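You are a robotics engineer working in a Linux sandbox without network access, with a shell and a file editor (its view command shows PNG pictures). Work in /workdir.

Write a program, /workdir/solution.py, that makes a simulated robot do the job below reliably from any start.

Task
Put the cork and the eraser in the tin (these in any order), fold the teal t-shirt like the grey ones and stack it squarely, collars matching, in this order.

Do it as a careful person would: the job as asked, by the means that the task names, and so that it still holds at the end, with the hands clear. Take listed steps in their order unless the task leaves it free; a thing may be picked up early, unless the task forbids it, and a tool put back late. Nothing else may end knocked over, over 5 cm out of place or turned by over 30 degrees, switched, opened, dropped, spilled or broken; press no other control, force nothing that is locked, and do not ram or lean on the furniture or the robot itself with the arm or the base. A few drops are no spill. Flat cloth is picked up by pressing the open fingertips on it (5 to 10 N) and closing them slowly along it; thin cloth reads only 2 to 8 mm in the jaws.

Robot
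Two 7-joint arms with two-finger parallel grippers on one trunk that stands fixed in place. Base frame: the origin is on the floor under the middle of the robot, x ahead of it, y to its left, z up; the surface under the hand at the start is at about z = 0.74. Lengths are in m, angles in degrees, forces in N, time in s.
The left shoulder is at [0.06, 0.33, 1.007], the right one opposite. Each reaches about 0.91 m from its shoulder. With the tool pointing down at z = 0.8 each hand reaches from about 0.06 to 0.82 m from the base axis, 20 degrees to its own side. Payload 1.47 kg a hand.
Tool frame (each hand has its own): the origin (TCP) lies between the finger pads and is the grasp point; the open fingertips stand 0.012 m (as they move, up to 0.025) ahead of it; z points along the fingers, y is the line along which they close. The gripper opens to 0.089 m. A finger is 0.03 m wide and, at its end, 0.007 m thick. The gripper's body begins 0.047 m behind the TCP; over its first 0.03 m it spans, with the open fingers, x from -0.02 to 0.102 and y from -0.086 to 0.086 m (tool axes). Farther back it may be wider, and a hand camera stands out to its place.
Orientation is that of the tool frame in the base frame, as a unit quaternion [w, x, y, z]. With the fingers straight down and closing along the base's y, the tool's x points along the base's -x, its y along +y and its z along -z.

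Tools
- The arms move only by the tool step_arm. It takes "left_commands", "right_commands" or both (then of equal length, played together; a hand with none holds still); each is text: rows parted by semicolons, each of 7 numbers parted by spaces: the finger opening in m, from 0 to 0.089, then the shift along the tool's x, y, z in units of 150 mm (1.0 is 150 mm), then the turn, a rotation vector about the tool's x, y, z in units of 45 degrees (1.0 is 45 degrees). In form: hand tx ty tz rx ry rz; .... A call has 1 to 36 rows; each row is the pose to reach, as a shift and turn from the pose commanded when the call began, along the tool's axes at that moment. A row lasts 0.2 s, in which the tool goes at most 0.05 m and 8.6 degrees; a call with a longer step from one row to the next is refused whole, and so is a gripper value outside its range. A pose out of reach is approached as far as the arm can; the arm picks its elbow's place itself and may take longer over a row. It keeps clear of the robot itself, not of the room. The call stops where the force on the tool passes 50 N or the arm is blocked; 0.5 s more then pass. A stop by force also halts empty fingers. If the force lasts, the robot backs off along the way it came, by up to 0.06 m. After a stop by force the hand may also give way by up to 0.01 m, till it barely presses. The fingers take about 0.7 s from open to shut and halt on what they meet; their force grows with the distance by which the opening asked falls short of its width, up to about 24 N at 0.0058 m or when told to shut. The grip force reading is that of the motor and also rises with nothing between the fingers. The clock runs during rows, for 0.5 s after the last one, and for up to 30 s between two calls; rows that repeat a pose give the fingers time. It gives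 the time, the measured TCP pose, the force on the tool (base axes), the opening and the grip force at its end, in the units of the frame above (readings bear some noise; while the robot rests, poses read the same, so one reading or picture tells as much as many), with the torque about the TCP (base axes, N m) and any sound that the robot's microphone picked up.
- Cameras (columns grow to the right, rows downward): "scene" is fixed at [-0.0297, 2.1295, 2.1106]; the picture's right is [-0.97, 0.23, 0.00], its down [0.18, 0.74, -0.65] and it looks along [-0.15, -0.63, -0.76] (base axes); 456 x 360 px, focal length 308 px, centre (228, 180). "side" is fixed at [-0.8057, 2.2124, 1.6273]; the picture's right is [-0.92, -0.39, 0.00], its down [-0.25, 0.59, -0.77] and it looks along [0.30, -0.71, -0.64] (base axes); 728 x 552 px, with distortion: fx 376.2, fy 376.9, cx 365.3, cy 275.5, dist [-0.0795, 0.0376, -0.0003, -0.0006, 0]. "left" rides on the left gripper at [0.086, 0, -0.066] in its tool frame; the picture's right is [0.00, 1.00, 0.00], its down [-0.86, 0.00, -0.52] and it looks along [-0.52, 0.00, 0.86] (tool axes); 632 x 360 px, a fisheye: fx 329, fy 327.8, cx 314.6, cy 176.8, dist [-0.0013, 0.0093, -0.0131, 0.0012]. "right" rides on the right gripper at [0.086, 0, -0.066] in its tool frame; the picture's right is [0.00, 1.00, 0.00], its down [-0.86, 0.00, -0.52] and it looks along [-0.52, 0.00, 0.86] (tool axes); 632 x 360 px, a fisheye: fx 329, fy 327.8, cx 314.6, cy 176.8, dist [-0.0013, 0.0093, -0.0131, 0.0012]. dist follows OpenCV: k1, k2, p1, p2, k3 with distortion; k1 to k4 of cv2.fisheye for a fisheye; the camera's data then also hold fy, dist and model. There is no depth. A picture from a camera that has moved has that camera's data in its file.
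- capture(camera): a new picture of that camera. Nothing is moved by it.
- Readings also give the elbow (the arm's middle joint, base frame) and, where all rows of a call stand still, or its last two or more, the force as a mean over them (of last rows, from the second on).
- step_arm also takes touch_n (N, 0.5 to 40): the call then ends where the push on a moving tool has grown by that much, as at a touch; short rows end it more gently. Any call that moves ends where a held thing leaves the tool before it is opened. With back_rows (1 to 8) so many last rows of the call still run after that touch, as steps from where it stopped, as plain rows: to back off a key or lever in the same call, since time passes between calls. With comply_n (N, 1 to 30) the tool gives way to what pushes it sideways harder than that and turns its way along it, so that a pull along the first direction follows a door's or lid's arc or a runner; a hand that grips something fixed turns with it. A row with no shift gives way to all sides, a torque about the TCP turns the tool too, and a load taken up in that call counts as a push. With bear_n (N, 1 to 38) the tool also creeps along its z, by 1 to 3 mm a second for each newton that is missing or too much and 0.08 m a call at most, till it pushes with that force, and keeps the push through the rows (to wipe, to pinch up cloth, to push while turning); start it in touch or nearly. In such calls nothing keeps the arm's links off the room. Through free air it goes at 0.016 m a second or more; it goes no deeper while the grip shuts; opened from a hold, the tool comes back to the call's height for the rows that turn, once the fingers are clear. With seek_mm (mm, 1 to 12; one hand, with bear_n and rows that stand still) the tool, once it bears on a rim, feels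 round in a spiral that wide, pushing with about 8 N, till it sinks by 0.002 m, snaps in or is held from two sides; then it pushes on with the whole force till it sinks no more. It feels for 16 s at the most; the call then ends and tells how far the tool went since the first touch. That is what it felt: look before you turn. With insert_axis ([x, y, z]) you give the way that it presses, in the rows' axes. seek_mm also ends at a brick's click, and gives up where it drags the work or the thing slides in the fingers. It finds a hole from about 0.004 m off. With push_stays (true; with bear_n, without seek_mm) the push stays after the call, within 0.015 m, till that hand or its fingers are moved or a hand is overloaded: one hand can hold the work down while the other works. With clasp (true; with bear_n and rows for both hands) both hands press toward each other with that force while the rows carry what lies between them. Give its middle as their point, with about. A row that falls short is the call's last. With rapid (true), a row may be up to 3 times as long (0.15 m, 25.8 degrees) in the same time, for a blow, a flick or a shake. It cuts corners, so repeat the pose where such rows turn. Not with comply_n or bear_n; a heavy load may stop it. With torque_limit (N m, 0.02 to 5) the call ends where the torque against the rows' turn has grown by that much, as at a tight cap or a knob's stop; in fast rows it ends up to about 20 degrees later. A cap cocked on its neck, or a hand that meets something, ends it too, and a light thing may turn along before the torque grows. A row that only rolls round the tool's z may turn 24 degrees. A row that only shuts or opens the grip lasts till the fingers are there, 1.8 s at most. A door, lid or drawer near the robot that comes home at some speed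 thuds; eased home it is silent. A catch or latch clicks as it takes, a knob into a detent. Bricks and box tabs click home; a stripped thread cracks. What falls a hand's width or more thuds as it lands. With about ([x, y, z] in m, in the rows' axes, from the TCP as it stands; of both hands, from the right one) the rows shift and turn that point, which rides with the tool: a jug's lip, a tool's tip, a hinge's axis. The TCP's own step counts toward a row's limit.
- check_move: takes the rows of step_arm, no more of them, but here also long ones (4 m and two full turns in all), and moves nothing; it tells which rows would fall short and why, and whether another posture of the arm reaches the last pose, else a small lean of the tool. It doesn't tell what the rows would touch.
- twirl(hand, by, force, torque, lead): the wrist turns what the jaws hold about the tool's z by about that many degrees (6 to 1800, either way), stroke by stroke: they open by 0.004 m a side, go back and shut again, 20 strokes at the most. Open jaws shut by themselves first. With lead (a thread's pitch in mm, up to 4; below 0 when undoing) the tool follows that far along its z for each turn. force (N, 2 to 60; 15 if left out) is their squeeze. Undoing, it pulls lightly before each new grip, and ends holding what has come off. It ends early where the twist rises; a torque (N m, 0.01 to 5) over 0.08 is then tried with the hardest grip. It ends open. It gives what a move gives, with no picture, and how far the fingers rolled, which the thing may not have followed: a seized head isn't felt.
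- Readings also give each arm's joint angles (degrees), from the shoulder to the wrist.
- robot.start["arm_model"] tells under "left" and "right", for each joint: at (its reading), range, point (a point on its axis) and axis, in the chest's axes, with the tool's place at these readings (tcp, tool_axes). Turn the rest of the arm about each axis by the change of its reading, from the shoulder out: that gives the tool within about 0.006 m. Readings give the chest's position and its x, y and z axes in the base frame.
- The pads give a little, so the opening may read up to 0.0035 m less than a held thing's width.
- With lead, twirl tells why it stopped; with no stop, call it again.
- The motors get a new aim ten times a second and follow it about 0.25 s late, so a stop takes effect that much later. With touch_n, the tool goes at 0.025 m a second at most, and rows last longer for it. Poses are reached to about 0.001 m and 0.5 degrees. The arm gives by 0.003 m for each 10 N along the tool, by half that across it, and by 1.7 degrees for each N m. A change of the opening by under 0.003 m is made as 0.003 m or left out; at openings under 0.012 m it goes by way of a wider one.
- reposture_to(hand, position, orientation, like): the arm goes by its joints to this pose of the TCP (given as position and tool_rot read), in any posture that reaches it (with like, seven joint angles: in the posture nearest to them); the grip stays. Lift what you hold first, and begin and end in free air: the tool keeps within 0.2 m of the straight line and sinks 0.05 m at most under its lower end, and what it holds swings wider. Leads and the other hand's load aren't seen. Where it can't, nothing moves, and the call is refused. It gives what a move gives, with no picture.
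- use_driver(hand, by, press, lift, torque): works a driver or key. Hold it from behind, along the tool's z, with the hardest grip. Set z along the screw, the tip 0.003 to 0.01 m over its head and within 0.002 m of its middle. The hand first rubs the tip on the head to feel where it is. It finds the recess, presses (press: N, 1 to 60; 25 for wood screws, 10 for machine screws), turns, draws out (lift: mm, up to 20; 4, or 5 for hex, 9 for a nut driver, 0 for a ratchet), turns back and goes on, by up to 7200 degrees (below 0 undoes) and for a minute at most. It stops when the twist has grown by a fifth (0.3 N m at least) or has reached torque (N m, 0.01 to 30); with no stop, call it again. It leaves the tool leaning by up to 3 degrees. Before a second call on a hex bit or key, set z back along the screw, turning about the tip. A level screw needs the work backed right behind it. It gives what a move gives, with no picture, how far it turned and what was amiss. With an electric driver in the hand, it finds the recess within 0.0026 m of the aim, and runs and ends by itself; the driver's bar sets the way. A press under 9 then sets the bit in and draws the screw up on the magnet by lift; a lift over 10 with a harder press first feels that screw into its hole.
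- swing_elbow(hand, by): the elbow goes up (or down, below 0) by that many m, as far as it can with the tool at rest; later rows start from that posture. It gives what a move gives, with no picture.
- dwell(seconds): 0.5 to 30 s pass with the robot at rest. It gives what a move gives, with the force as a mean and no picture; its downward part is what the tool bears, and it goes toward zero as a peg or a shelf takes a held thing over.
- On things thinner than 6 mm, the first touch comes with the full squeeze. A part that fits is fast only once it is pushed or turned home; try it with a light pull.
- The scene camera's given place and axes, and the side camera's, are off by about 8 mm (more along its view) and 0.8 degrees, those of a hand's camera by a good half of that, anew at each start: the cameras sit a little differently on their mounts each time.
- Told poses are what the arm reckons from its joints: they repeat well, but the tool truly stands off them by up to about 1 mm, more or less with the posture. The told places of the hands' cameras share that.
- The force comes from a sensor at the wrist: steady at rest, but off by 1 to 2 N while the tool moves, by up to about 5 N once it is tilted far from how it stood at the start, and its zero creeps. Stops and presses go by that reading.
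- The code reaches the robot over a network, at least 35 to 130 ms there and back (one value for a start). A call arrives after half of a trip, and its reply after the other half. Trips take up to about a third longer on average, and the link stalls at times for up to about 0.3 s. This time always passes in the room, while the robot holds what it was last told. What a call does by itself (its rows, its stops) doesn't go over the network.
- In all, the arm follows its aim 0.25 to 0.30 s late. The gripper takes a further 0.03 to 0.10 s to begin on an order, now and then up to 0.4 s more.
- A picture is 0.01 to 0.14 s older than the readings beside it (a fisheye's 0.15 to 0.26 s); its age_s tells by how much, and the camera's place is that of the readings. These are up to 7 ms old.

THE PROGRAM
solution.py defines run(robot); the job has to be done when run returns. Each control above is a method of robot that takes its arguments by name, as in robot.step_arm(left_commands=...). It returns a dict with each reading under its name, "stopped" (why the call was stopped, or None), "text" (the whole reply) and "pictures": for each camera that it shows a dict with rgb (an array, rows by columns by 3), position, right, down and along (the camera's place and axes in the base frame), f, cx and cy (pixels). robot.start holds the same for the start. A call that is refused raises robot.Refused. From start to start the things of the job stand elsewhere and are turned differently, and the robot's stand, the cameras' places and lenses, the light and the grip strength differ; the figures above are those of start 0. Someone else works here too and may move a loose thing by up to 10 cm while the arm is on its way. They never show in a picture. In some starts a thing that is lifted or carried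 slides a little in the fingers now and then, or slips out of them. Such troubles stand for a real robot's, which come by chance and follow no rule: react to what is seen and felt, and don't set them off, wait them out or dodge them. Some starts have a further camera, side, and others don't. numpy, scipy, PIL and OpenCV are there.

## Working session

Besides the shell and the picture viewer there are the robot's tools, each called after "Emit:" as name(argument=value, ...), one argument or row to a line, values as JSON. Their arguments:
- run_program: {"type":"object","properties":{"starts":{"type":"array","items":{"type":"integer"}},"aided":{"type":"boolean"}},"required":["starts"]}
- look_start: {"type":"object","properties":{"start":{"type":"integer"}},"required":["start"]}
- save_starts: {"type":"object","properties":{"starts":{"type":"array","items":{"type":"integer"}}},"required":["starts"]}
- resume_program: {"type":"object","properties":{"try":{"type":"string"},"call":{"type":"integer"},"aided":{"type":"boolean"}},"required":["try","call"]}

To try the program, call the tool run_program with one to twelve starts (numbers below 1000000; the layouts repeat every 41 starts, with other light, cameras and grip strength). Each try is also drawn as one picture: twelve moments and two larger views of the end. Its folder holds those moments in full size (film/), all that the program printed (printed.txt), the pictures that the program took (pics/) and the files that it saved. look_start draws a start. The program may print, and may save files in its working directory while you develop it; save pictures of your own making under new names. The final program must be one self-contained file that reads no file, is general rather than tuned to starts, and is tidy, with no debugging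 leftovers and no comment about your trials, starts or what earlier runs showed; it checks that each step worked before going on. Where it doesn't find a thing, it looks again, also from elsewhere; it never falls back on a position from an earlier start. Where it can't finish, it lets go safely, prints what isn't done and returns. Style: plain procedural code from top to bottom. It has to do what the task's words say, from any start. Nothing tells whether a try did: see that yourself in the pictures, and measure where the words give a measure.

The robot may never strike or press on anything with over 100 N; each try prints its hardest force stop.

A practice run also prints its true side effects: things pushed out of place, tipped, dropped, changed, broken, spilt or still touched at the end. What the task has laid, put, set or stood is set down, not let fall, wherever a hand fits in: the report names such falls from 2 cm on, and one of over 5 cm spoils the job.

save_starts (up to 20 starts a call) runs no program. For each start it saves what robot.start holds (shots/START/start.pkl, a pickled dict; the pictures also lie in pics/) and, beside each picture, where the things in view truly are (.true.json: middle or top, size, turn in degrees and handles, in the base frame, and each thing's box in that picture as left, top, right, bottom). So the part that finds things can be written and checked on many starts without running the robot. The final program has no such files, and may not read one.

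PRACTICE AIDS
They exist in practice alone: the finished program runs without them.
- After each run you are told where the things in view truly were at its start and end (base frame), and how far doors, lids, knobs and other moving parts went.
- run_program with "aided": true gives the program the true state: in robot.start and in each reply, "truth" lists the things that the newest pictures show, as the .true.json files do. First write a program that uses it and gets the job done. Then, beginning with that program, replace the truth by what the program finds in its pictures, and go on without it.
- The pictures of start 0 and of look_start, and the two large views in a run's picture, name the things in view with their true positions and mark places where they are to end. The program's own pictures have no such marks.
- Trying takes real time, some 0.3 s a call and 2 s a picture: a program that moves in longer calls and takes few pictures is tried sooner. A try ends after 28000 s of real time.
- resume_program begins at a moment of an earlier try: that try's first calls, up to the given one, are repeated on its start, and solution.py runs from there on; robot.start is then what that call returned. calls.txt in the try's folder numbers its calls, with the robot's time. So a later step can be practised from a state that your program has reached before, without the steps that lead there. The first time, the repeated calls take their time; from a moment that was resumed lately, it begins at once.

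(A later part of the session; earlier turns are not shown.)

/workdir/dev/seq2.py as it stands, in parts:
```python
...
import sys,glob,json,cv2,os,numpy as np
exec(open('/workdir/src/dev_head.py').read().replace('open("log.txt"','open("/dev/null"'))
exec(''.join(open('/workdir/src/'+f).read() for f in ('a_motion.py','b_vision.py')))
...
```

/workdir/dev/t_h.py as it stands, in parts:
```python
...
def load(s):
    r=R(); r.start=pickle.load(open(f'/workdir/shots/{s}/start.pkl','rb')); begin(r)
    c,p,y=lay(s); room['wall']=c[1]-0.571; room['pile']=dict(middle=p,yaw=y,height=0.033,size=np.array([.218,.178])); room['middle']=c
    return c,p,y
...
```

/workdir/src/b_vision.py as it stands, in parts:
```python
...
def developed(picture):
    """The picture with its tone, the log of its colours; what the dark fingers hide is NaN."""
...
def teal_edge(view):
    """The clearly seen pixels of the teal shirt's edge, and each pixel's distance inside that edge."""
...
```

View /workdir/dev/m.jpg

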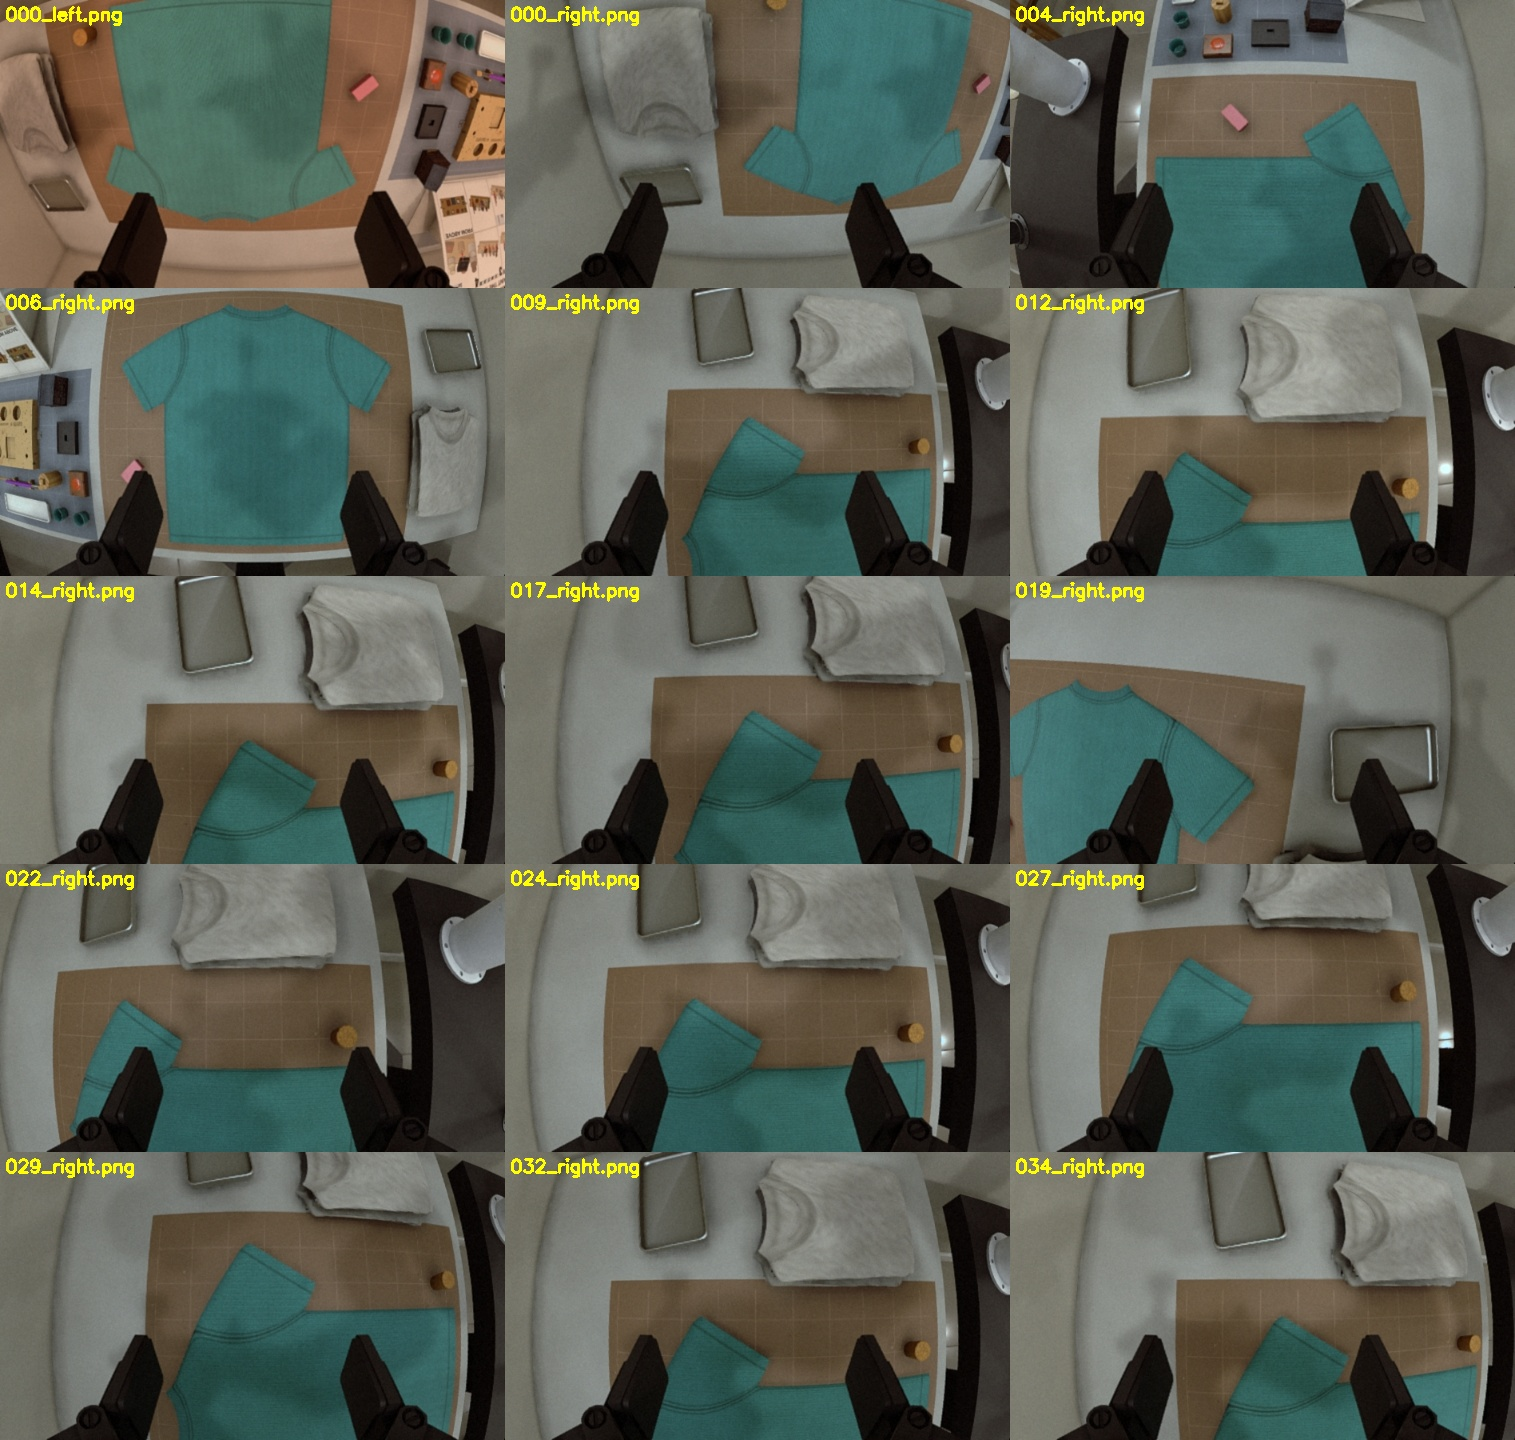

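View /workdir/dev/m2.jpg

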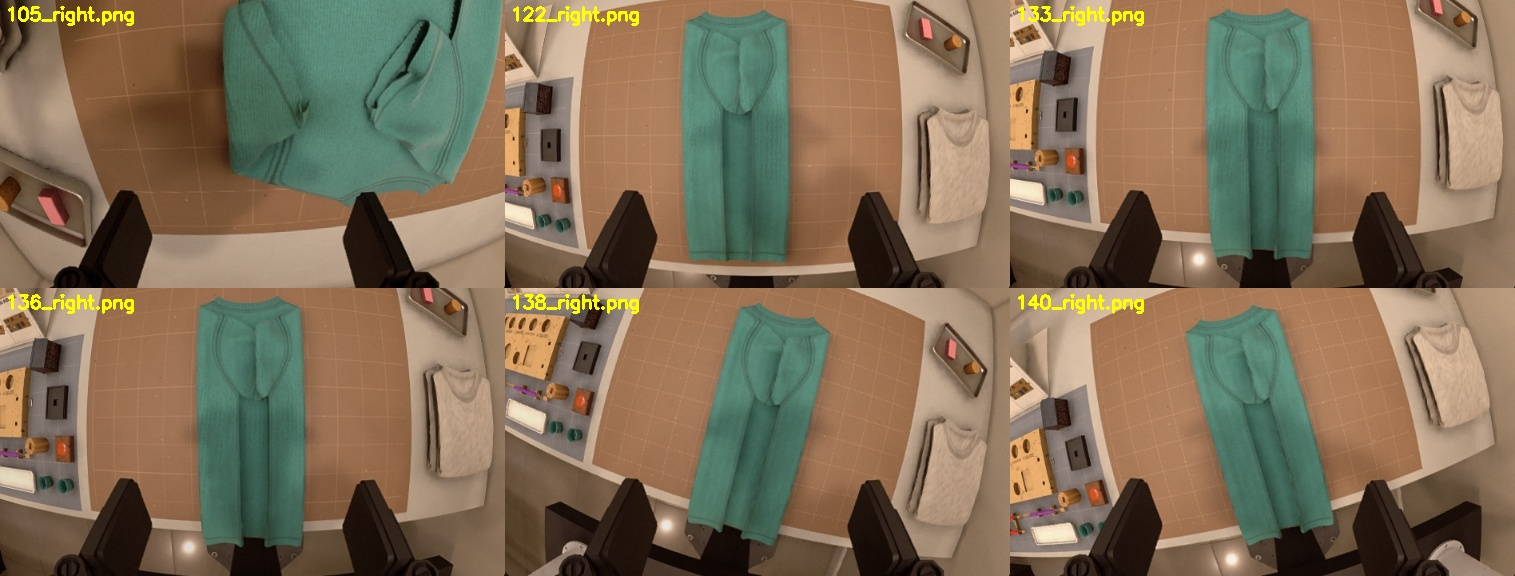

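View /workdir/dev/z.jpg

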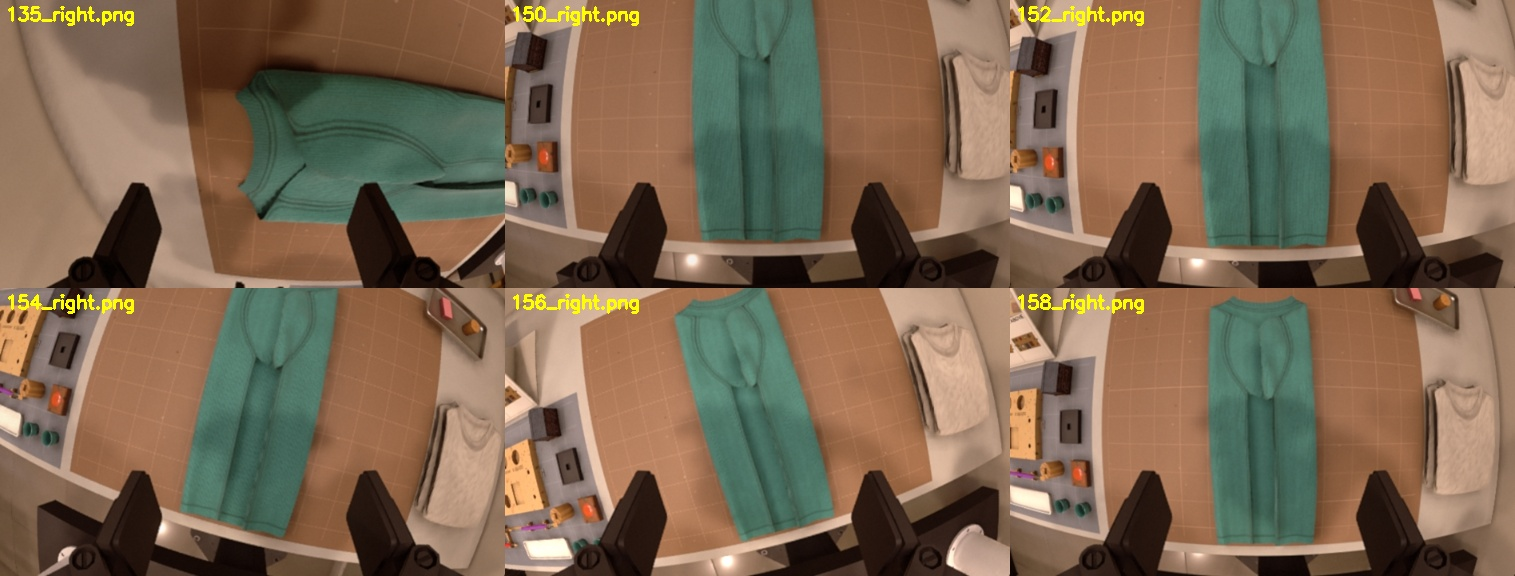

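```bash
cd /workdir; ls -la src; cat src/mk.sh src/final.sh; cat src/dev_head.py; ls src/*.py | xargs wc -l; cat dev/sub.py; echo ----; cat dev/rep.py | head -60; echo ----; head -c 5000 dev/sim.py
```

```text
total 160
drwxr-xr-x  2 agent agent  4096 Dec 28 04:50 .
drwxr-xr-x 13 agent agent  4096 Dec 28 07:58 ..
-rw-r--r--  1 agent agent 18104 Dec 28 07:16 a_motion.py
-rw-r--r--  1 agent agent 16489 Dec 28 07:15 b_vision.py
-rw-r--r--  1 agent agent 10872 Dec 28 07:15 c_tin.py
-rw-r--r--  1 agent agent  8662 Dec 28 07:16 d_fold.py
-rw-r--r--  1 agent agent 11355 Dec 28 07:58 d_stack.py
-rw-r--r--  1 agent agent  2579 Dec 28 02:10 dev_head.py
-rw-r--r--  1 agent agent  1548 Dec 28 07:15 e_run.py
-rwxr-xr-x  1 agent agent   211 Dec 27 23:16 final.sh
-rwxr-xr-x  1 agent agent   191 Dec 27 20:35 mk.sh
-rw-r--r--  1 agent agent   182 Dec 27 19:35 x1.py
-rw-r--r--  1 agent agent   492 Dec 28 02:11 x10.py
-rw-r--r--  1 agent agent  1442 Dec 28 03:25 x11.py
-rw-r--r--  1 agent agent  1812 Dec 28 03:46 x12.py
-rw-r--r--  1 agent agent  1103 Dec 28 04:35 x13.py
-rw-r--r--  1 agent agent  1973 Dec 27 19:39 x2.py
-rw-r--r--  1 agent agent   484 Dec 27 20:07 x3.py
-rw-r--r--  1 agent agent   704 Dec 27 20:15 x4.py
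-rw-r--r--  1 agent agent   194 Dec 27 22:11 x5.py
-rw-r--r--  1 agent agent  1343 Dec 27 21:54 x6.py
-rw-r--r--  1 agent agent   189 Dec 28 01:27 x7.py
-rw-r--r--  1 agent agent  1060 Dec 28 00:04 x8.py
-rw-r--r--  1 agent agent   184 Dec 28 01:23 x9.py
-rw-r--r--  1 agent agent  1283 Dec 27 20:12 xc.py
-rw-r--r--  1 agent agent    68 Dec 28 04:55 xr.py
#!/bin/bash
cd /workdir/src; cat dev_head.py a_motion.py b_vision.py c_tin.py $(ls d_*.py 2>/dev/null) e_run.py "$@" | grep -v '#FINAL' > ../solution.py; python3 -m py_compile ../solution.py
#!/bin/bash
cd /workdir/src; cat a_motion.py b_vision.py c_tin.py d_fold.py d_stack.py e_run.py | grep -v '#DEV' | sed 's/  #FINAL//' > ../solution.py; python3 -m py_compile ../solution.py; wc -l ../solution.py
import pickle as _pk, numpy as _np
_np.set_printoptions(precision=4, suppress=True, linewidth=220, legacy="1.25")
_LOG = open("log.txt", "w", buffering=1); _D = {"t": 0.0, "n": 0}
def log(*a): print("%6.1f" % _D["t"], *a, file=_LOG)
def dev_note(reply):
    _D["t"] = reply["time_s"]; _D["last"] = reply
    for line in reply["text"].split("\n"):
        if any(k in line for k in ("leant", "sound", "heard", "out of reach", "keeps clear", "short by")): log("!!", line[:160])
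def dev_save(picture, fix):
    _D["n"] += 1
    _pk.dump(dict(pic=picture, fix=fix), open("v%02d.pkl" % _D["n"], "wb")); log("picture v%02d" % _D["n"])
    for t in _D.get("truth") or []:
        if "teal" in t["name"]: log("   truth", {k: t.get(k) for k in ("centre", "top_z", "corners")})
        if "folded" in t["name"] and t["centre"][2] > 0.76: log("   truth grey", t["centre"], t["yaw"])
def status(tag):
    r = _D["last"]
    log(tag, *["| %s tip=%s F=%s w=%.4f" % (h[0], _np.round(tips_of(h) - [0, 0, TABLE], 4), _np.round(r[h + "_force"], 1), arm[h]["width"]) for h in HANDS])
def checkpoint(name):
    _pk.dump((arm, {k: v for k, v in room.items() if k != "tin view"}), open("state_%s.pkl" % name, "wb")); log("== checkpoint", name)
def restore(robot, run, name):
    a, r = _pk.load(open("/workdir/runs/%s/state_%s.pkl" % (run, name), "rb")); arm.update(a); room.update(r); note(robot.start)
def describe(tag, c):
    log(tag, c["origin"], "yaw %.1f len %.4f half %.4f" % (c["yaw"], c["length"], c["half"]))
    us = _np.arange(0.02, c["length"] - 0.02, 0.04)
    log("   left ", _np.round([side_of(c, 1, u, 0.01) * 1000 for u in us]), "right", _np.round([side_of(c, -1, u, 0.01) * 1000 for u in us]))
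    log("   end  ", _np.round([end_of(c, v, 0.005) * 1000 for v in _np.arange(-0.08, 0.081, 0.02)]))
def dev_before(rows):
    _D["rows"] = (rows, {h: arm[h]["joints"].copy() for h in rows})
def dev_after():
    rows, before = _D["rows"]
    with open("joints.pkl", "ab") as f: _pk.dump((_D["t"], rows, before, {h: arm[h]["joints"].copy() for h in rows}), f)
    for h in rows:
        q = before[h][None]; k = int(_np.argmin([_np.linalg.norm(r[0] - arm[h]["place"]) + 1e-6 * (len(rows[h]) - i) for i, r in enumerate(rows[h])]))
        for r in rows[h][:k + 1]: q = solve(h, q, r, 3)[0]
        real = arm[h]["joints"][None]
        d = _np.linalg.norm(forward(h, q)[2][0, 3] - forward(h, real)[2][0, 3])
        if d > 0.03 or wall_gap(h, real)[0] < 0.025: log("   elbow", h, "off %.3f wall %.3f" % (d, wall_gap(h, real)[0]), _np.round(before[h]), _np.round(q[0]), _np.round(real[0]))
  374 src/a_motion.py
  328 src/b_vision.py
  220 src/c_tin.py
  175 src/d_fold.py
  228 src/d_stack.py
   37 src/dev_head.py
   44 src/e_run.py
    5 src/x1.py
   13 src/x10.py
   27 src/x11.py
   28 src/x12.py
   28 src/x13.py
   38 src/x2.py
   10 src/x3.py
   14 src/x4.py
    4 src/x5.py
   20 src/x6.py
    5 src/x7.py
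   14 src/x8.py
    5 src/x9.py
   25 src/xc.py
    1 src/xr.py
 1643 total
def sub(p, *pairs):
    p='/workdir/src/'+p; s=open(p).read()
    for a,b in pairs:
        assert s.count(a)==1,(p,a,s.count(a))
        s=s.replace(a,b)
    open(p,'w').write(s)
----
import sys,glob,re,os,subprocess
runs=sorted(glob.glob('/workdir/runs/*')); tag=sys.argv[1] if len(sys.argv)>1 else os.path.basename(runs[-1])[:3]
pics=[]
for r in sorted(glob.glob('/workdir/runs/%s_*'%tag),key=lambda r:int(r.split('start')[-1])):
    L=open(r+'/log.txt').read().split('\n'); c=lambda k:sum(k in l for l in L)
    cl=[re.search(r'yaw (\S+) len (\S+) half (\S+)',l).groups() for l in L if re.match(r' *\S+ (cloth|stacked) ',l)]
    off=[l.split('OFF')[1] for l in L if ' OFF ' in l]
    tops=[eval(l[l.index('{'):])['top_z'] for l in L if '   truth {' in l]
    print(os.path.basename(r),'hover',c(' hover '),'grips',c('gripped'),'pinches',c(' pinched '),'slides',c(' slid '),'| w',' '.join('%.0f'%(2000*float(x[2])) for x in cl),'| len',cl[-1][1] if cl else '','OFF',re.sub(r'(\.\d)\d{6,}',r'\1',off[-1]) if off else '','top',tops[-1:] )
    for l in L:
        if '!!' in l or 'refused' in l or 'not pressed' in l or (' swing ' in l and ' 0.00 low' not in l) or ('play ended' in l and 'changed by as much' not in l) or (' plan ' in l and not re.search(r"\] 0\.[01]\d gap",l)): print('    ',re.sub(' +',' ',l)[:170])
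    v=sorted(glob.glob(r+'/v*.pkl')); pics+=v[-2:]
subprocess.run(['python3','/workdir/dev/mp.py','4','0.7']+pics)
----
# offline kinematic dry run of the whole program with ideal vision
exec(open('/workdir/dev/t_h.py').read().split("if __name__")[0])
import glob,copy
OUT=[]; VERB=False
def log(*a):
    if VERB: print(*a)
    if a[0]=='!! grip' or (a[0]=='grip' and (a[2]=='left' or a[1]>15)): flag(*[str(x)[:40] for x in a],'x')
def status(*a): pass
def checkpoint(*a): pass
def dev_note(*a): pass
def flag(*a): OUT.append(W['stage']+': '+' '.join(str(x) for x in a))
W={}
def setj(h,q):
    p,t=forward(h,q[None])[:2]; arm[h].update(joints=q.copy(),place=p[0],axes=t[0])
def judge(paths,what):
    P={h:paths.get(h,arm[h]['joints'][None]) for h in HANDS}
    g=arm_gap(balls('left',P['left']),balls('right',P['right']))
    if g<0.015: flag(what,'armgap %.3f'%g)
    for h,p in paths.items():
        w=wall_gap(h,p).min(); lim=np.array(arm[h]['model']['range']); lee=np.minimum(p-lim[:,0],lim[:,1]-p)
        if w<0.03: flag(what,h,'wall %.3f'%w)
        if lee.min()<4: flag(what,h,'limit J%d %.0f'%(lee.min(0).argmin()+1,lee.min()))
        if p[:,3].max()>J4MAX: flag(what,h,'J4 %.0f'%p[:,3].max())
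J4MAX=171
def play(robot,rows,**o):
    paths={}
    for h in rows:
        q=arm[h]['joints'][None]; path=[]; worst=0
        for r in rows[h]:
            q,m=solve(h,q,r,4); path.append(q[0]); worst=max(worst,m[0])
        paths[h]=np.array(path)
        if worst>0.003: flag('rows',h,'miss %.3f'%worst)
    judge(paths,'rows')
    for h in rows:
        g=rows[h][-1][2]; setj(h,paths[h][-1]); arm[h]['place']=rows[h][-1][0].copy(); arm[h]['axes']=rows[h][-1][1]
        arm[h].update(asked=g,width=max(g,0.025 if W['stage'] in ('cork','eraser') else 0.003),force=np.array([0,0,6.]))
    return True
class Robot:
    class Refused(Exception): pass
    def reposture_to(self,hand,position,orientation,like):
        q=np.array(like); path=np.linspace(arm[hand]['joints'],q,14); p=forward(hand,path)[0]
        a,b=p[0],p[-1]; f=np.clip((p-a)@(b-a)/max((b-a)@(b-a),1e-9),0,1); dev=np.linalg.norm(p-a-f[:,None]*(b-a),axis=1).max()
        W['swings']+=1
        if dev>0.2: W['refused']+=1; raise self.Refused()
        f=swing_fault(hand,arm[hand]['joints'],q)
        if f>0.05: flag('swing',hand,room['swing'])
        other=HANDS[hand=='left']; g=arm_gap(balls(hand,path),balls(other,arm[other]['joints'][None]))
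        if g<0.0: flag('swing',hand,'armgap %.3f'%g)
        setj(hand,q); return {}
if 'RR' in os.environ: REST['right']=np.array(eval(os.environ['RR']))
def snap(robot,hand):
    z=arm[hand]['axes']@[-0.515,0,0.857]; sl=np.degrees(np.arccos(-z[2]))
    if sl>float(os.environ.get('SL',99)): flag('slant',sl.round())

def still_there(*a): return True
def truth(s):
    T=[]
    for f in glob.glob(f'/workdir/shots/{s}/pics/*.true.json'): T+=json.load(open(f))['things']
    return {n:[t for t in T if t['name'].startswith(n)][0] for n in ('cork','eraser','tin')}
def spot(views,name,near=None): return copy.deepcopy(W[name])
def find_tin(*a): return dict(W['tin'])
def find_pile(*a): return dict(W['pile'])
_sd=set_down
def set_down(robot,hand,xy,height):
    axes=arm[hand]['axes']; move(robot,{hand:[pose(above(xy,height),axes,0)]}); move(robot,{hand:[here(hand,0.03*UP,0.04)]}); W[W['stage']]['middle']=np.array(xy); return True
# canonical cloth from a real run
a0,r0=pickle.load(open('/workdir/runs/043_start4102/state_strip.pkl','rb')); C0=np.array([0.521,0.02])
_log=log
CAN=[cloth_in([V('043_start4102',13)],0.0025,0),cloth_in([V('043_start4102',16)],0.004,0,0.5,(-1,)),cloth_in([V('043_start4102',18)],0.004,0,0.5,(-1,1)),r0['strip']]
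CAN.append(pickle.load(open('/workdir/runs/043_start4102/state_bundle.pkl','rb'))[1]['bundle'])
def cloth_now():
    return dict(W['cloth'])
def measure(robot,xy,lens,*shape):
    look(robot,xy-[0.015,0],-180,min(lens,0.48)); return cloth_now()
def put(i): W['i']=i; W['cloth']=dict(CAN[i],origin=CAN[i]['origin']-C0+W['c']); W['stage']=['side1','sleeve','side2','collar','stack'][i]
_lo=lay_over
def lay_over(*a): _lo(*a); put(W['i']+1)
_sl=slide
def slide(robot,stops,height):
    _sl(robot,stops,height); c=W['cloth']; turn=stops[-1][1]
    W['cloth']=dict(c,origin=stops[-1][0]+flat(turn)@(c['origin']-stops[0][0]),yaw=c['yaw']+turn)
def lies_squarely(robot):
    look(robot,room['pile']['middle'],-270,0.4,4); return True
def dry(s,rng=None,upto='all'):
    OUT.clear(); robot=Robot(); c,p,y=load(s); T=truth(s); W.update(c=c,swings=0,refused=0,stage='survey',pile=dict(room['pile'],yaw=y+1.3))
    for n in T: W[n]=dict(middle=np.array(T[n].get('centre',T[n].get('top'))[:2]),yaw=T[n]['yaw'],rank=2)
    if rng is not None:
        for n in ('cork','eraser'):
            a=rng.uniform(0,6.3); W[n]['middle']=np.maximum(W[n]['middle']+rng.uniform(0.04,0.1)*np.array([np.cos(a),np.sin(a)]),[c[0]-0.23,p[1]+0.13]); W[n]['yaw']=rng.uniform(0,180)
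    room['looker']=os.environ.get('EYE','right'); [arm[h].update(sees=True) for h in HANDS]; room['tin']=W['tin']; room.pop('tin view',None); room['wall']=c[1]-0.571
    try:
        look(robot, np.ar
```

View /workdir/runs/074_start456618/film.png

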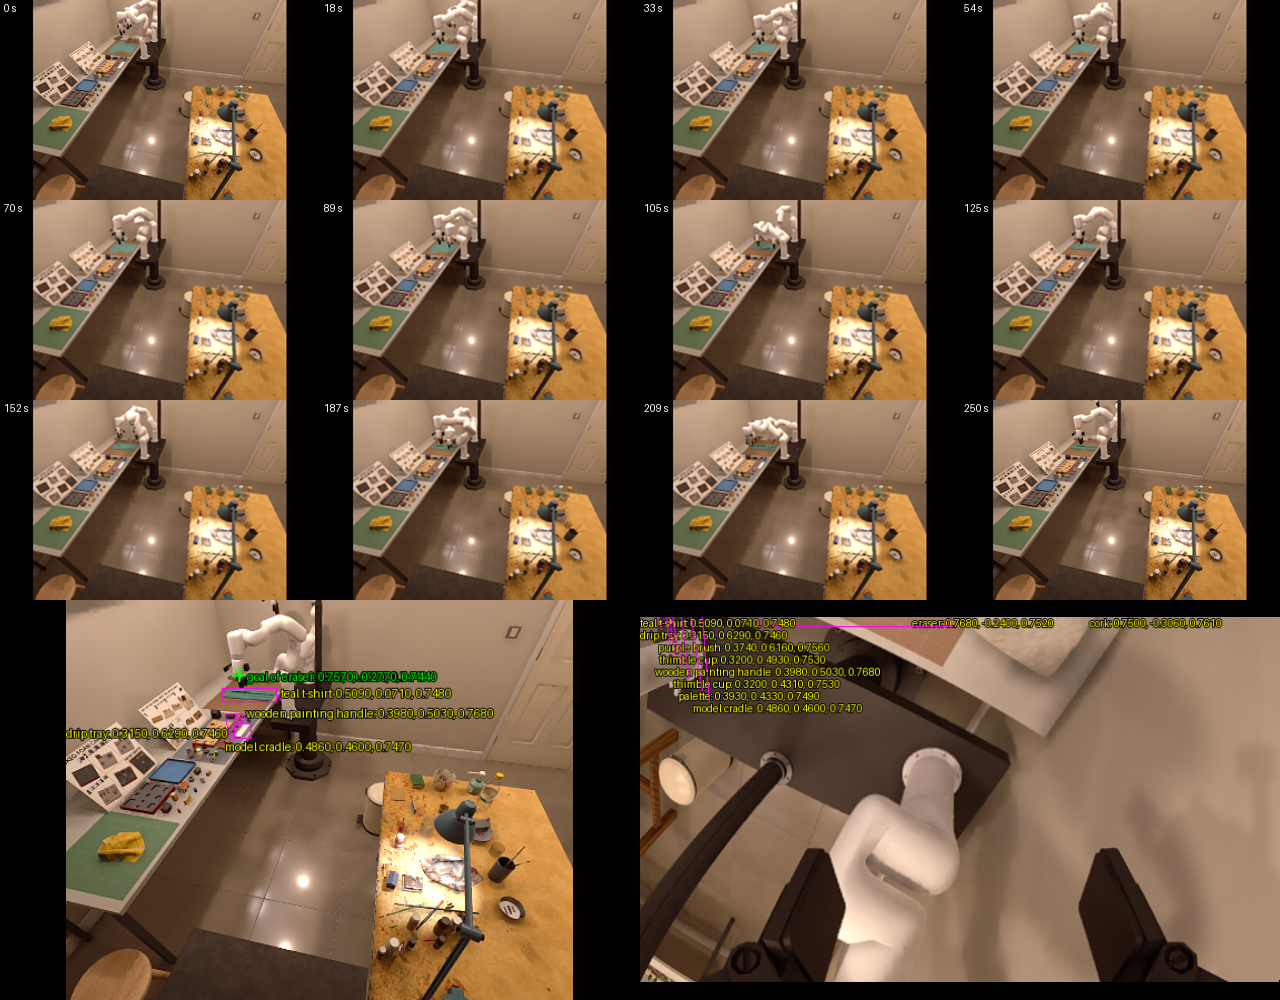

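```bash
cd /workdir/dev; cat > lib2.py <<'E'
import sys,glob,json,cv2,os,pickle,numpy as np
exec(open('/workdir/src/dev_head.py').read().replace('open("log.txt"','open("/dev/null"'))
exec(''.join(open('/workdir/src/'+f).read() for f in ('a_motion.py','b_vision.py','c_tin.py','d_fold.py','d_stack.py')))
def raw(f):
    p={k:np.array(v) if isinstance(v,list) else v for k,v in json.load(open(f[:-4]+'.json')).items()}; p['rgb']=cv2.imread(f)[...,::-1].copy(); return p
def pic(f): return developed(raw(f))
E
cat > t_m.py <<'E'
exec(open('lib2.py').read())
ims=[]
for f in ['074_start624766/pics/000_right','074_start624766/pics/004_right','074_start624766/pics/006_right','074_start624766/pics/009_right','074_start156135/pics/133_right','074_start156135/pics/138_right']:
    v=pic('/workdir/runs/'+f+'.png'); e,d=teal_edge(v); im=v['rgb'].copy(); im[v['clear']<0.5]//=2; im[v['clear']<0.5,2]+=90
    for x,y in e.round().astype(int): cv2.circle(im,(x,y),1,(255,255,0),-1)
    ims.append(cv2.resize(im,(505,288)))
cv2.imwrite('m.jpg',np.vstack([np.hstack(ims[:3]),np.hstack(ims[3:])])[...,::-1])
# colour statistics over all starts: shirt, mat, table
fs=sorted(glob.glob('/workdir/runs/*/pics/000_right.png')+glob.glob('/workdir/runs/*/pics/000_left.png')+glob.glob('/workdir/shots/*/pics/*_right.png')+glob.glob('/workdir/shots/*/pics/*_left.png'))
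seen={}
for f in fs:
    k=(f.split('/')[3].split('start')[-1],f[-8:]); seen.setdefault(k,f)
print(len(seen))
pickle.dump(seen,open('firsts.pkl','wb'))
E
python3 t_m.py; ls ../shots | wc -l; grep -n "DEV\|FINAL" ../src/*.py | grep -v "^../src/x" | cut -c1-170
```

```text
468
145
../src/a_motion.py:166:    room["swing"] = "low %.3f %.3f %.3f wall %.3f stray %.3f" % (low[0], low.min(), low[-1], wall.min(), stray)  #DEV
../src/a_motion.py:233:                room["why"] = "gap %.3f wall %.3f faults %.2f %.2f" % (arm_gap(left_body, right_body), wall_gap("right", right[2]).min(), left[0], 
../src/a_motion.py:247:    dev_note(reply)  #DEV
../src/a_motion.py:271:        log("!! rows would meet the wall")  #DEV
../src/a_motion.py:276:        dev_before({hand: [rows[hand][i] for i in part] for hand in rows})  #DEV
../src/a_motion.py:278:        dev_after()  #DEV
../src/a_motion.py:284:            log("play ended: short %.4f" % short, (reply["stopped"] or "")[:150])  #DEV
../src/a_motion.py:306:    log("swing", hand, "%.2f" % swing_fault(hand, now, joints), room["swing"], splits)  #DEV
../src/a_motion.py:311:            log("   posture", hand, np.round(joints), np.round(arm[hand]["joints"])) if np.abs(joints - arm[hand]["joints"]).max() > 8 else None  #
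../src/a_motion.py:314:            log("refused", hand, np.round(arm[hand]["joints"]), np.round(joints))  #DEV
../src/a_motion.py:351:        log("plan", list(ways), "%.2f" % plan(ways)[0], room.get("why"))  #DEV
../src/b_vision.py:50:    picture = robot.capture(camera=hand)["pictures"][hand]  #FINAL
../src/b_vision.py:51:    reply = robot.capture(camera=hand); picture = reply["pictures"][hand]; _D["truth"] = reply.get("truth")  #DEV
../src/b_vision.py:52:    dev_save(picture, arm[hand]["fix"])  #DEV
../src/b_vision.py:139:    log("calibrated", x[:3] * 1000, np.degrees(x[3:6]), ends is not None)  #DEV
../src/b_vision.py:327:    log("still there?", len(seen), np.percentile(gaps, [50, 75, 90]) if len(seen) else None)  #DEV
../src/c_tin.py:36:    log("survey", room["middle"], room["wall"], room["pile"], room["tin"])  #DEV
../src/c_tin.py:61:            log("tin", room["tin"])  #DEV
../src/c_tin.py:122:                    log("grip", len(rated), hand, grip["cost"])  #DEV
../src/c_tin.py:126:    log("!! grip", np.round([r[0] for r in rated], 1))  #DEV
../src/c_tin.py:135:    log("set down at %.4f" % (tips_of(hand)[2] - TABLE - height))  #DEV
../src/c_tin.py:157:        log("hover", name, xy, thing, "opening", grip["opening"])  #DEV
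../src/c_tin.py:169:    log("low", thing)  #DEV
../src/c_tin.py:175:    log("gripped %.4f" % arm[hand]["width"])  #DEV
../src/c_tin.py:181:        log("!! new posture for carrying")  #DEV
../src/c_tin.py:216:        log("after carry", name, near, thing)  #DEV
../src/d_fold.py:37:            status("pressed")  #DEV
../src/d_fold.py:39:    status("not pressed")  #DEV
../src/d_fold.py:52:    status("pinched")  #DEV
../src/d_fold.py:81:        log("!! follow", done, last, held)  #DEV
../src/d_fold.py:144:        status("tugged")  #DEV
../src/d_fold.py:150:    status("over")  #DEV
../src/d_fold.py:174:    status("slid")  #DEV
../src/d_stack.py:13:            describe("cloth", cloth)  #DEV
../src/d_stack.py:104:    room["strip"] = shirt; checkpoint("strip")  #DEV
../src/d_stack.py:164:            log("haul", roll, stroke, splays, round(fault, 2))  #DEV
../src/d_stack.py:179:        status("stroked")  #DEV
../src/d_stack.py:194:            status("hauled %d" % len(rows["left"]))  #DEV
../src/d_stack.py:207:            describe("stacked", bundle); log("OFF", (middle_of(bundle) - pile["middle"]) @ flat(pile["yaw"]), bundle["yaw"] - pile["yaw"])  #DEV
../src/d_stack.py:217:    log("pile", room["pile"])  #DEV
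../src/d_stack.py:220:        room["bundle"] = bundle; checkpoint("staged")  #DEV
../src/d_stack.py:226:    checkpoint("drawn")  #DEV
../src/e_run.py:29:        checkpoint("survey")  #DEV
../src/e_run.py:34:        checkpoint("tin")  #DEV
../src/e_run.py:37:        room["bundle"] = bundle; checkpoint("bundle")  #DEV
../src/e_run.py:40:        look(robot, room["pile"]["middle"], -270, 0.22, 45)  #DEV
../src/e_run.py:43:        import traceback; log("!! " + traceback.format_exc())  #DEV
```

View /workdir/dev/m.jpg

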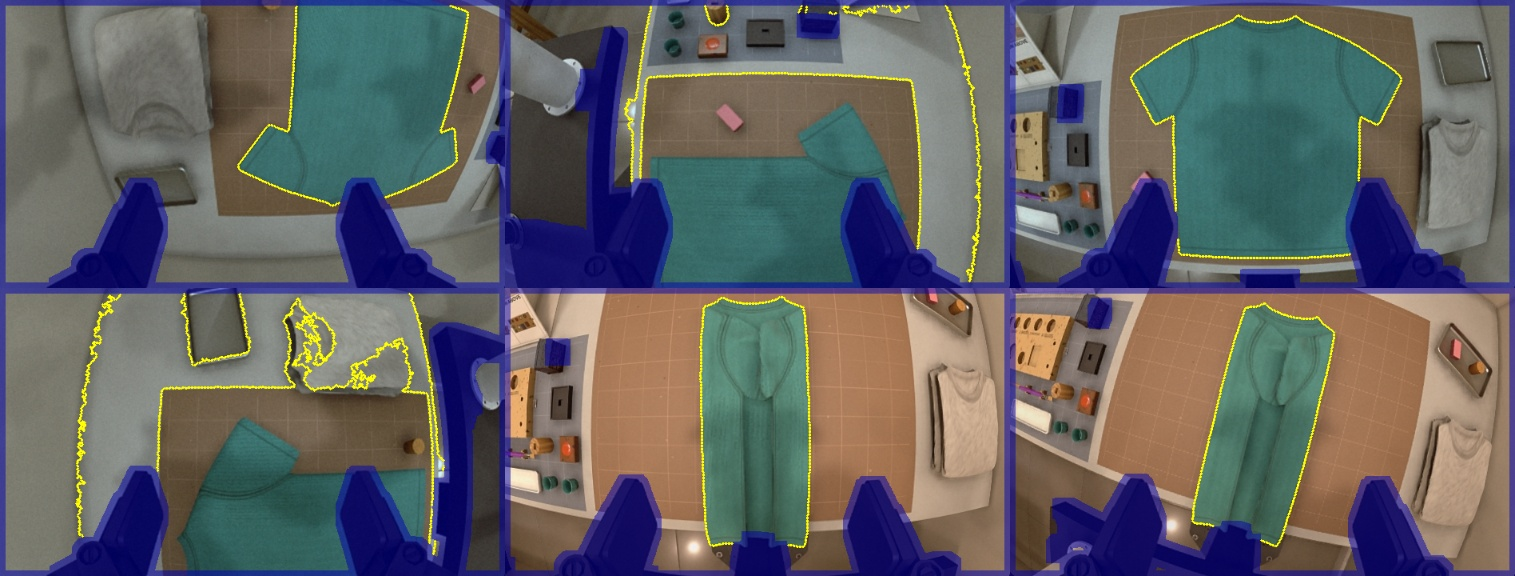

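```bash
cd /workdir/dev; cat > t_m2.py <<'E'
exec(open('lib2.py').read())
seen=pickle.load(open('firsts.pkl','rb')); R=[]
for k,f in seen.items():
    v=pic(f); c=v['colours']; t=np.log(c[...,1]+8)-np.log(c[...,0]+8); ok=v['clear']>0
    top=np.percentile(t[ok],95); sh=ok&(t>top-0.2); s=np.median(t[sh])
    m=(cv2.dilate(sh.astype(np.uint8),np.ones((31,31),np.uint8))>0)&(cv2.dilate(sh.astype(np.uint8),np.ones((11,11),np.uint8))==0)&ok
    mat=np.median(t[m]); b=np.log(c[...,1]+8)-np.log(c[...,2]+8)
    rest=ok&(t<s-0.3)&(t>mat+0.12)
    R.append((s,mat,np.median(t[rest]) if rest.any() else np.nan,np.percentile(t[rest&(cv2.dilate(sh.astype(np.uint8),np.ones((11,11),np.uint8))==0)],95) if rest.sum()>500 else np.nan,np.median(c[...,1][sh]),np.median(b[sh]),np.median(b[m]),(c.max(2)>250).mean()))
R=np.array(R); K=list(seen)
print('shirt mat table table95 G shirtGB matGB sat')
print(np.nanpercentile(R,[0,1,5,25,50,75,95,99,100],axis=0))
D=R[:,:1]-R[:,1:4]; print('diffs',np.nanpercentile(D,[0,1,5,25,50,75,95,99,100],axis=0))
for i in np.argsort(-np.nan_to_num(R[:,2],nan=-9))[:8]: print(K[i],R[i])
print()
for i in np.argsort(R[:,0])[:10]: print(K[i],R[i])
print()
for i in np.argsort(R[:,4])[:5]: print(K[i],R[i])
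pickle.dump((K,R),open('cstat.pkl','wb'))
E
python3 t_m2.py 2>&1 | grep -v Warn
```

```text
shirt mat table table95 G shirtGB matGB sat
[[  0.2315  -0.4824  -0.3006  -0.2636  74.9975   0.0141   0.2149   0.    ]
 [  0.2935  -0.4081  -0.2387  -0.2016  90.9387   0.0456   0.2495   0.    ]
 [  0.3233  -0.387   -0.2058  -0.1678  99.8904   0.0763   0.2795   0.    ]
 [  0.3555  -0.3589  -0.181   -0.1408 114.4444   0.1061   0.3151   0.    ]
 [  0.3754  -0.3406  -0.1606  -0.1154 122.8149   0.1234   0.3413   0.    ]
 [  0.3981  -0.3189  -0.1389  -0.0899 133.1951   0.1405   0.3727   0.0023]
 [  0.4376  -0.2885  -0.0963  -0.0446 148.7694   0.1669   0.419    0.0325]
 [  0.4666  -0.2491  -0.0776  -0.0007 161.7776   0.181    0.4568   0.0944]
 [  0.5622  -0.1141   0.0047   0.0394 254.0507   0.1967   0.4741   0.8362]]
diffs [[0.4029 0.4587 0.3695]
 [0.6575 0.4959 0.3923]
 [0.6813 0.5085 0.4589]
 [0.7009 0.5272 0.4802]
 [0.7166 0.5356 0.4916]
 [0.7317 0.5455 0.5037]
 [0.7512 0.5617 0.5225]
 [0.7677 0.5726 0.5348]
 [0.7799 0.5801 0.558 ]]
('624766', 'ight.png') [  0.5622  -0.1584   0.0047   0.0394 111.8753   0.0141   0.2171   0.    ]
('835092', 'left.png') [  0.47    -0.2381  -0.0479  -0.0125 138.0846   0.0416   0.2391   0.    ]
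('217899', 'left.png') [  0.47    -0.2519  -0.0598  -0.001  115.7645   0.079    0.2885   0.    ]
('700002', 'left.png') [  0.4342  -0.272   -0.0741  -0.0385 153.7478   0.0559   0.2601   0.0234]
('581643', 'left.png') [  0.4565  -0.2551  -0.0741  -0.0279 129.2015   0.0276   0.2149   0.    ]
('700097', 'left.png') [  0.4595  -0.2854  -0.0794  -0.0347 110.9717   0.0932   0.3046   0.    ]
('11', 'left.png') [  0.446   -0.2675  -0.0815  -0.033  157.2844   0.0912   0.2914   0.0217]
('700082', 'ight.png') [  0.4505  -0.2394  -0.0822  -0.0456 141.9995   0.0687   0.2566   0.    ]

('700039', 'left.png') [  0.2315  -0.4824  -0.2885  -0.2088 138.9624   0.1957   0.406    0.0459]
('31', 'ight.png') [  0.238   -0.4677  -0.3006  -0.2636 121.3056   0.1553   0.3649   0.    ]
('6184', 'ight.png') [  0.269   -0.4121  -0.2525  -0.21   128.9966   0.1477   0.3352   0.    ]
('414149', 'ight.png') [  0.2888  -0.1141      nan      nan 254.0507   0.051    0.3169   0.8362]
('26', 'ight.png') [  0.2931  -0.4014  -0.2424  -0.2032 115.846    0.1443   0.3478   0.    ]
('43', 'ight.png') [  0.2937  -0.4153  -0.2447  -0.2108 121.1545   0.1623   0.3817   0.0001]
('700039', 'ight.png') [  0.2962  -0.3871  -0.2311  -0.1921 137.3735   0.1605   0.3573   0.    ]
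('700096', 'ight.png') [  0.3014  -0.3659  -0.2118  -0.1704 152.4465   0.1154   0.3179   0.0001]
('23', 'ight.png') [  0.308   -0.3912  -0.2178  -0.1829 125.8728   0.1221   0.3339   0.    ]
('700021', 'ight.png') [  0.3081  -0.3985  -0.2369  -0.2008 108.0639   0.1763   0.4346   0.    ]

('633761', 'left.png') [ 0.4513 -0.2879 -0.0908 -0.0313 74.9975  0.0901  0.3032  0.    ]
('700031', 'left.png') [ 0.387  -0.3466 -0.154  -0.1073 76.2251  0.0975  0.3085  0.    ]
('700055', 'left.png') [ 0.406  -0.3265 -0.1287 -0.0797 87.9627  0.0923  0.3093  0.    ]
('780506', 'left.png') [ 0.3782 -0.3797 -0.1737 -0.1239 90.3056  0.1541  0.4085  0.    ]
('4', 'ight.png') [ 0.3792 -0.3542 -0.1809 -0.1459 90.6121  0.1583  0.413   0.    ]
```

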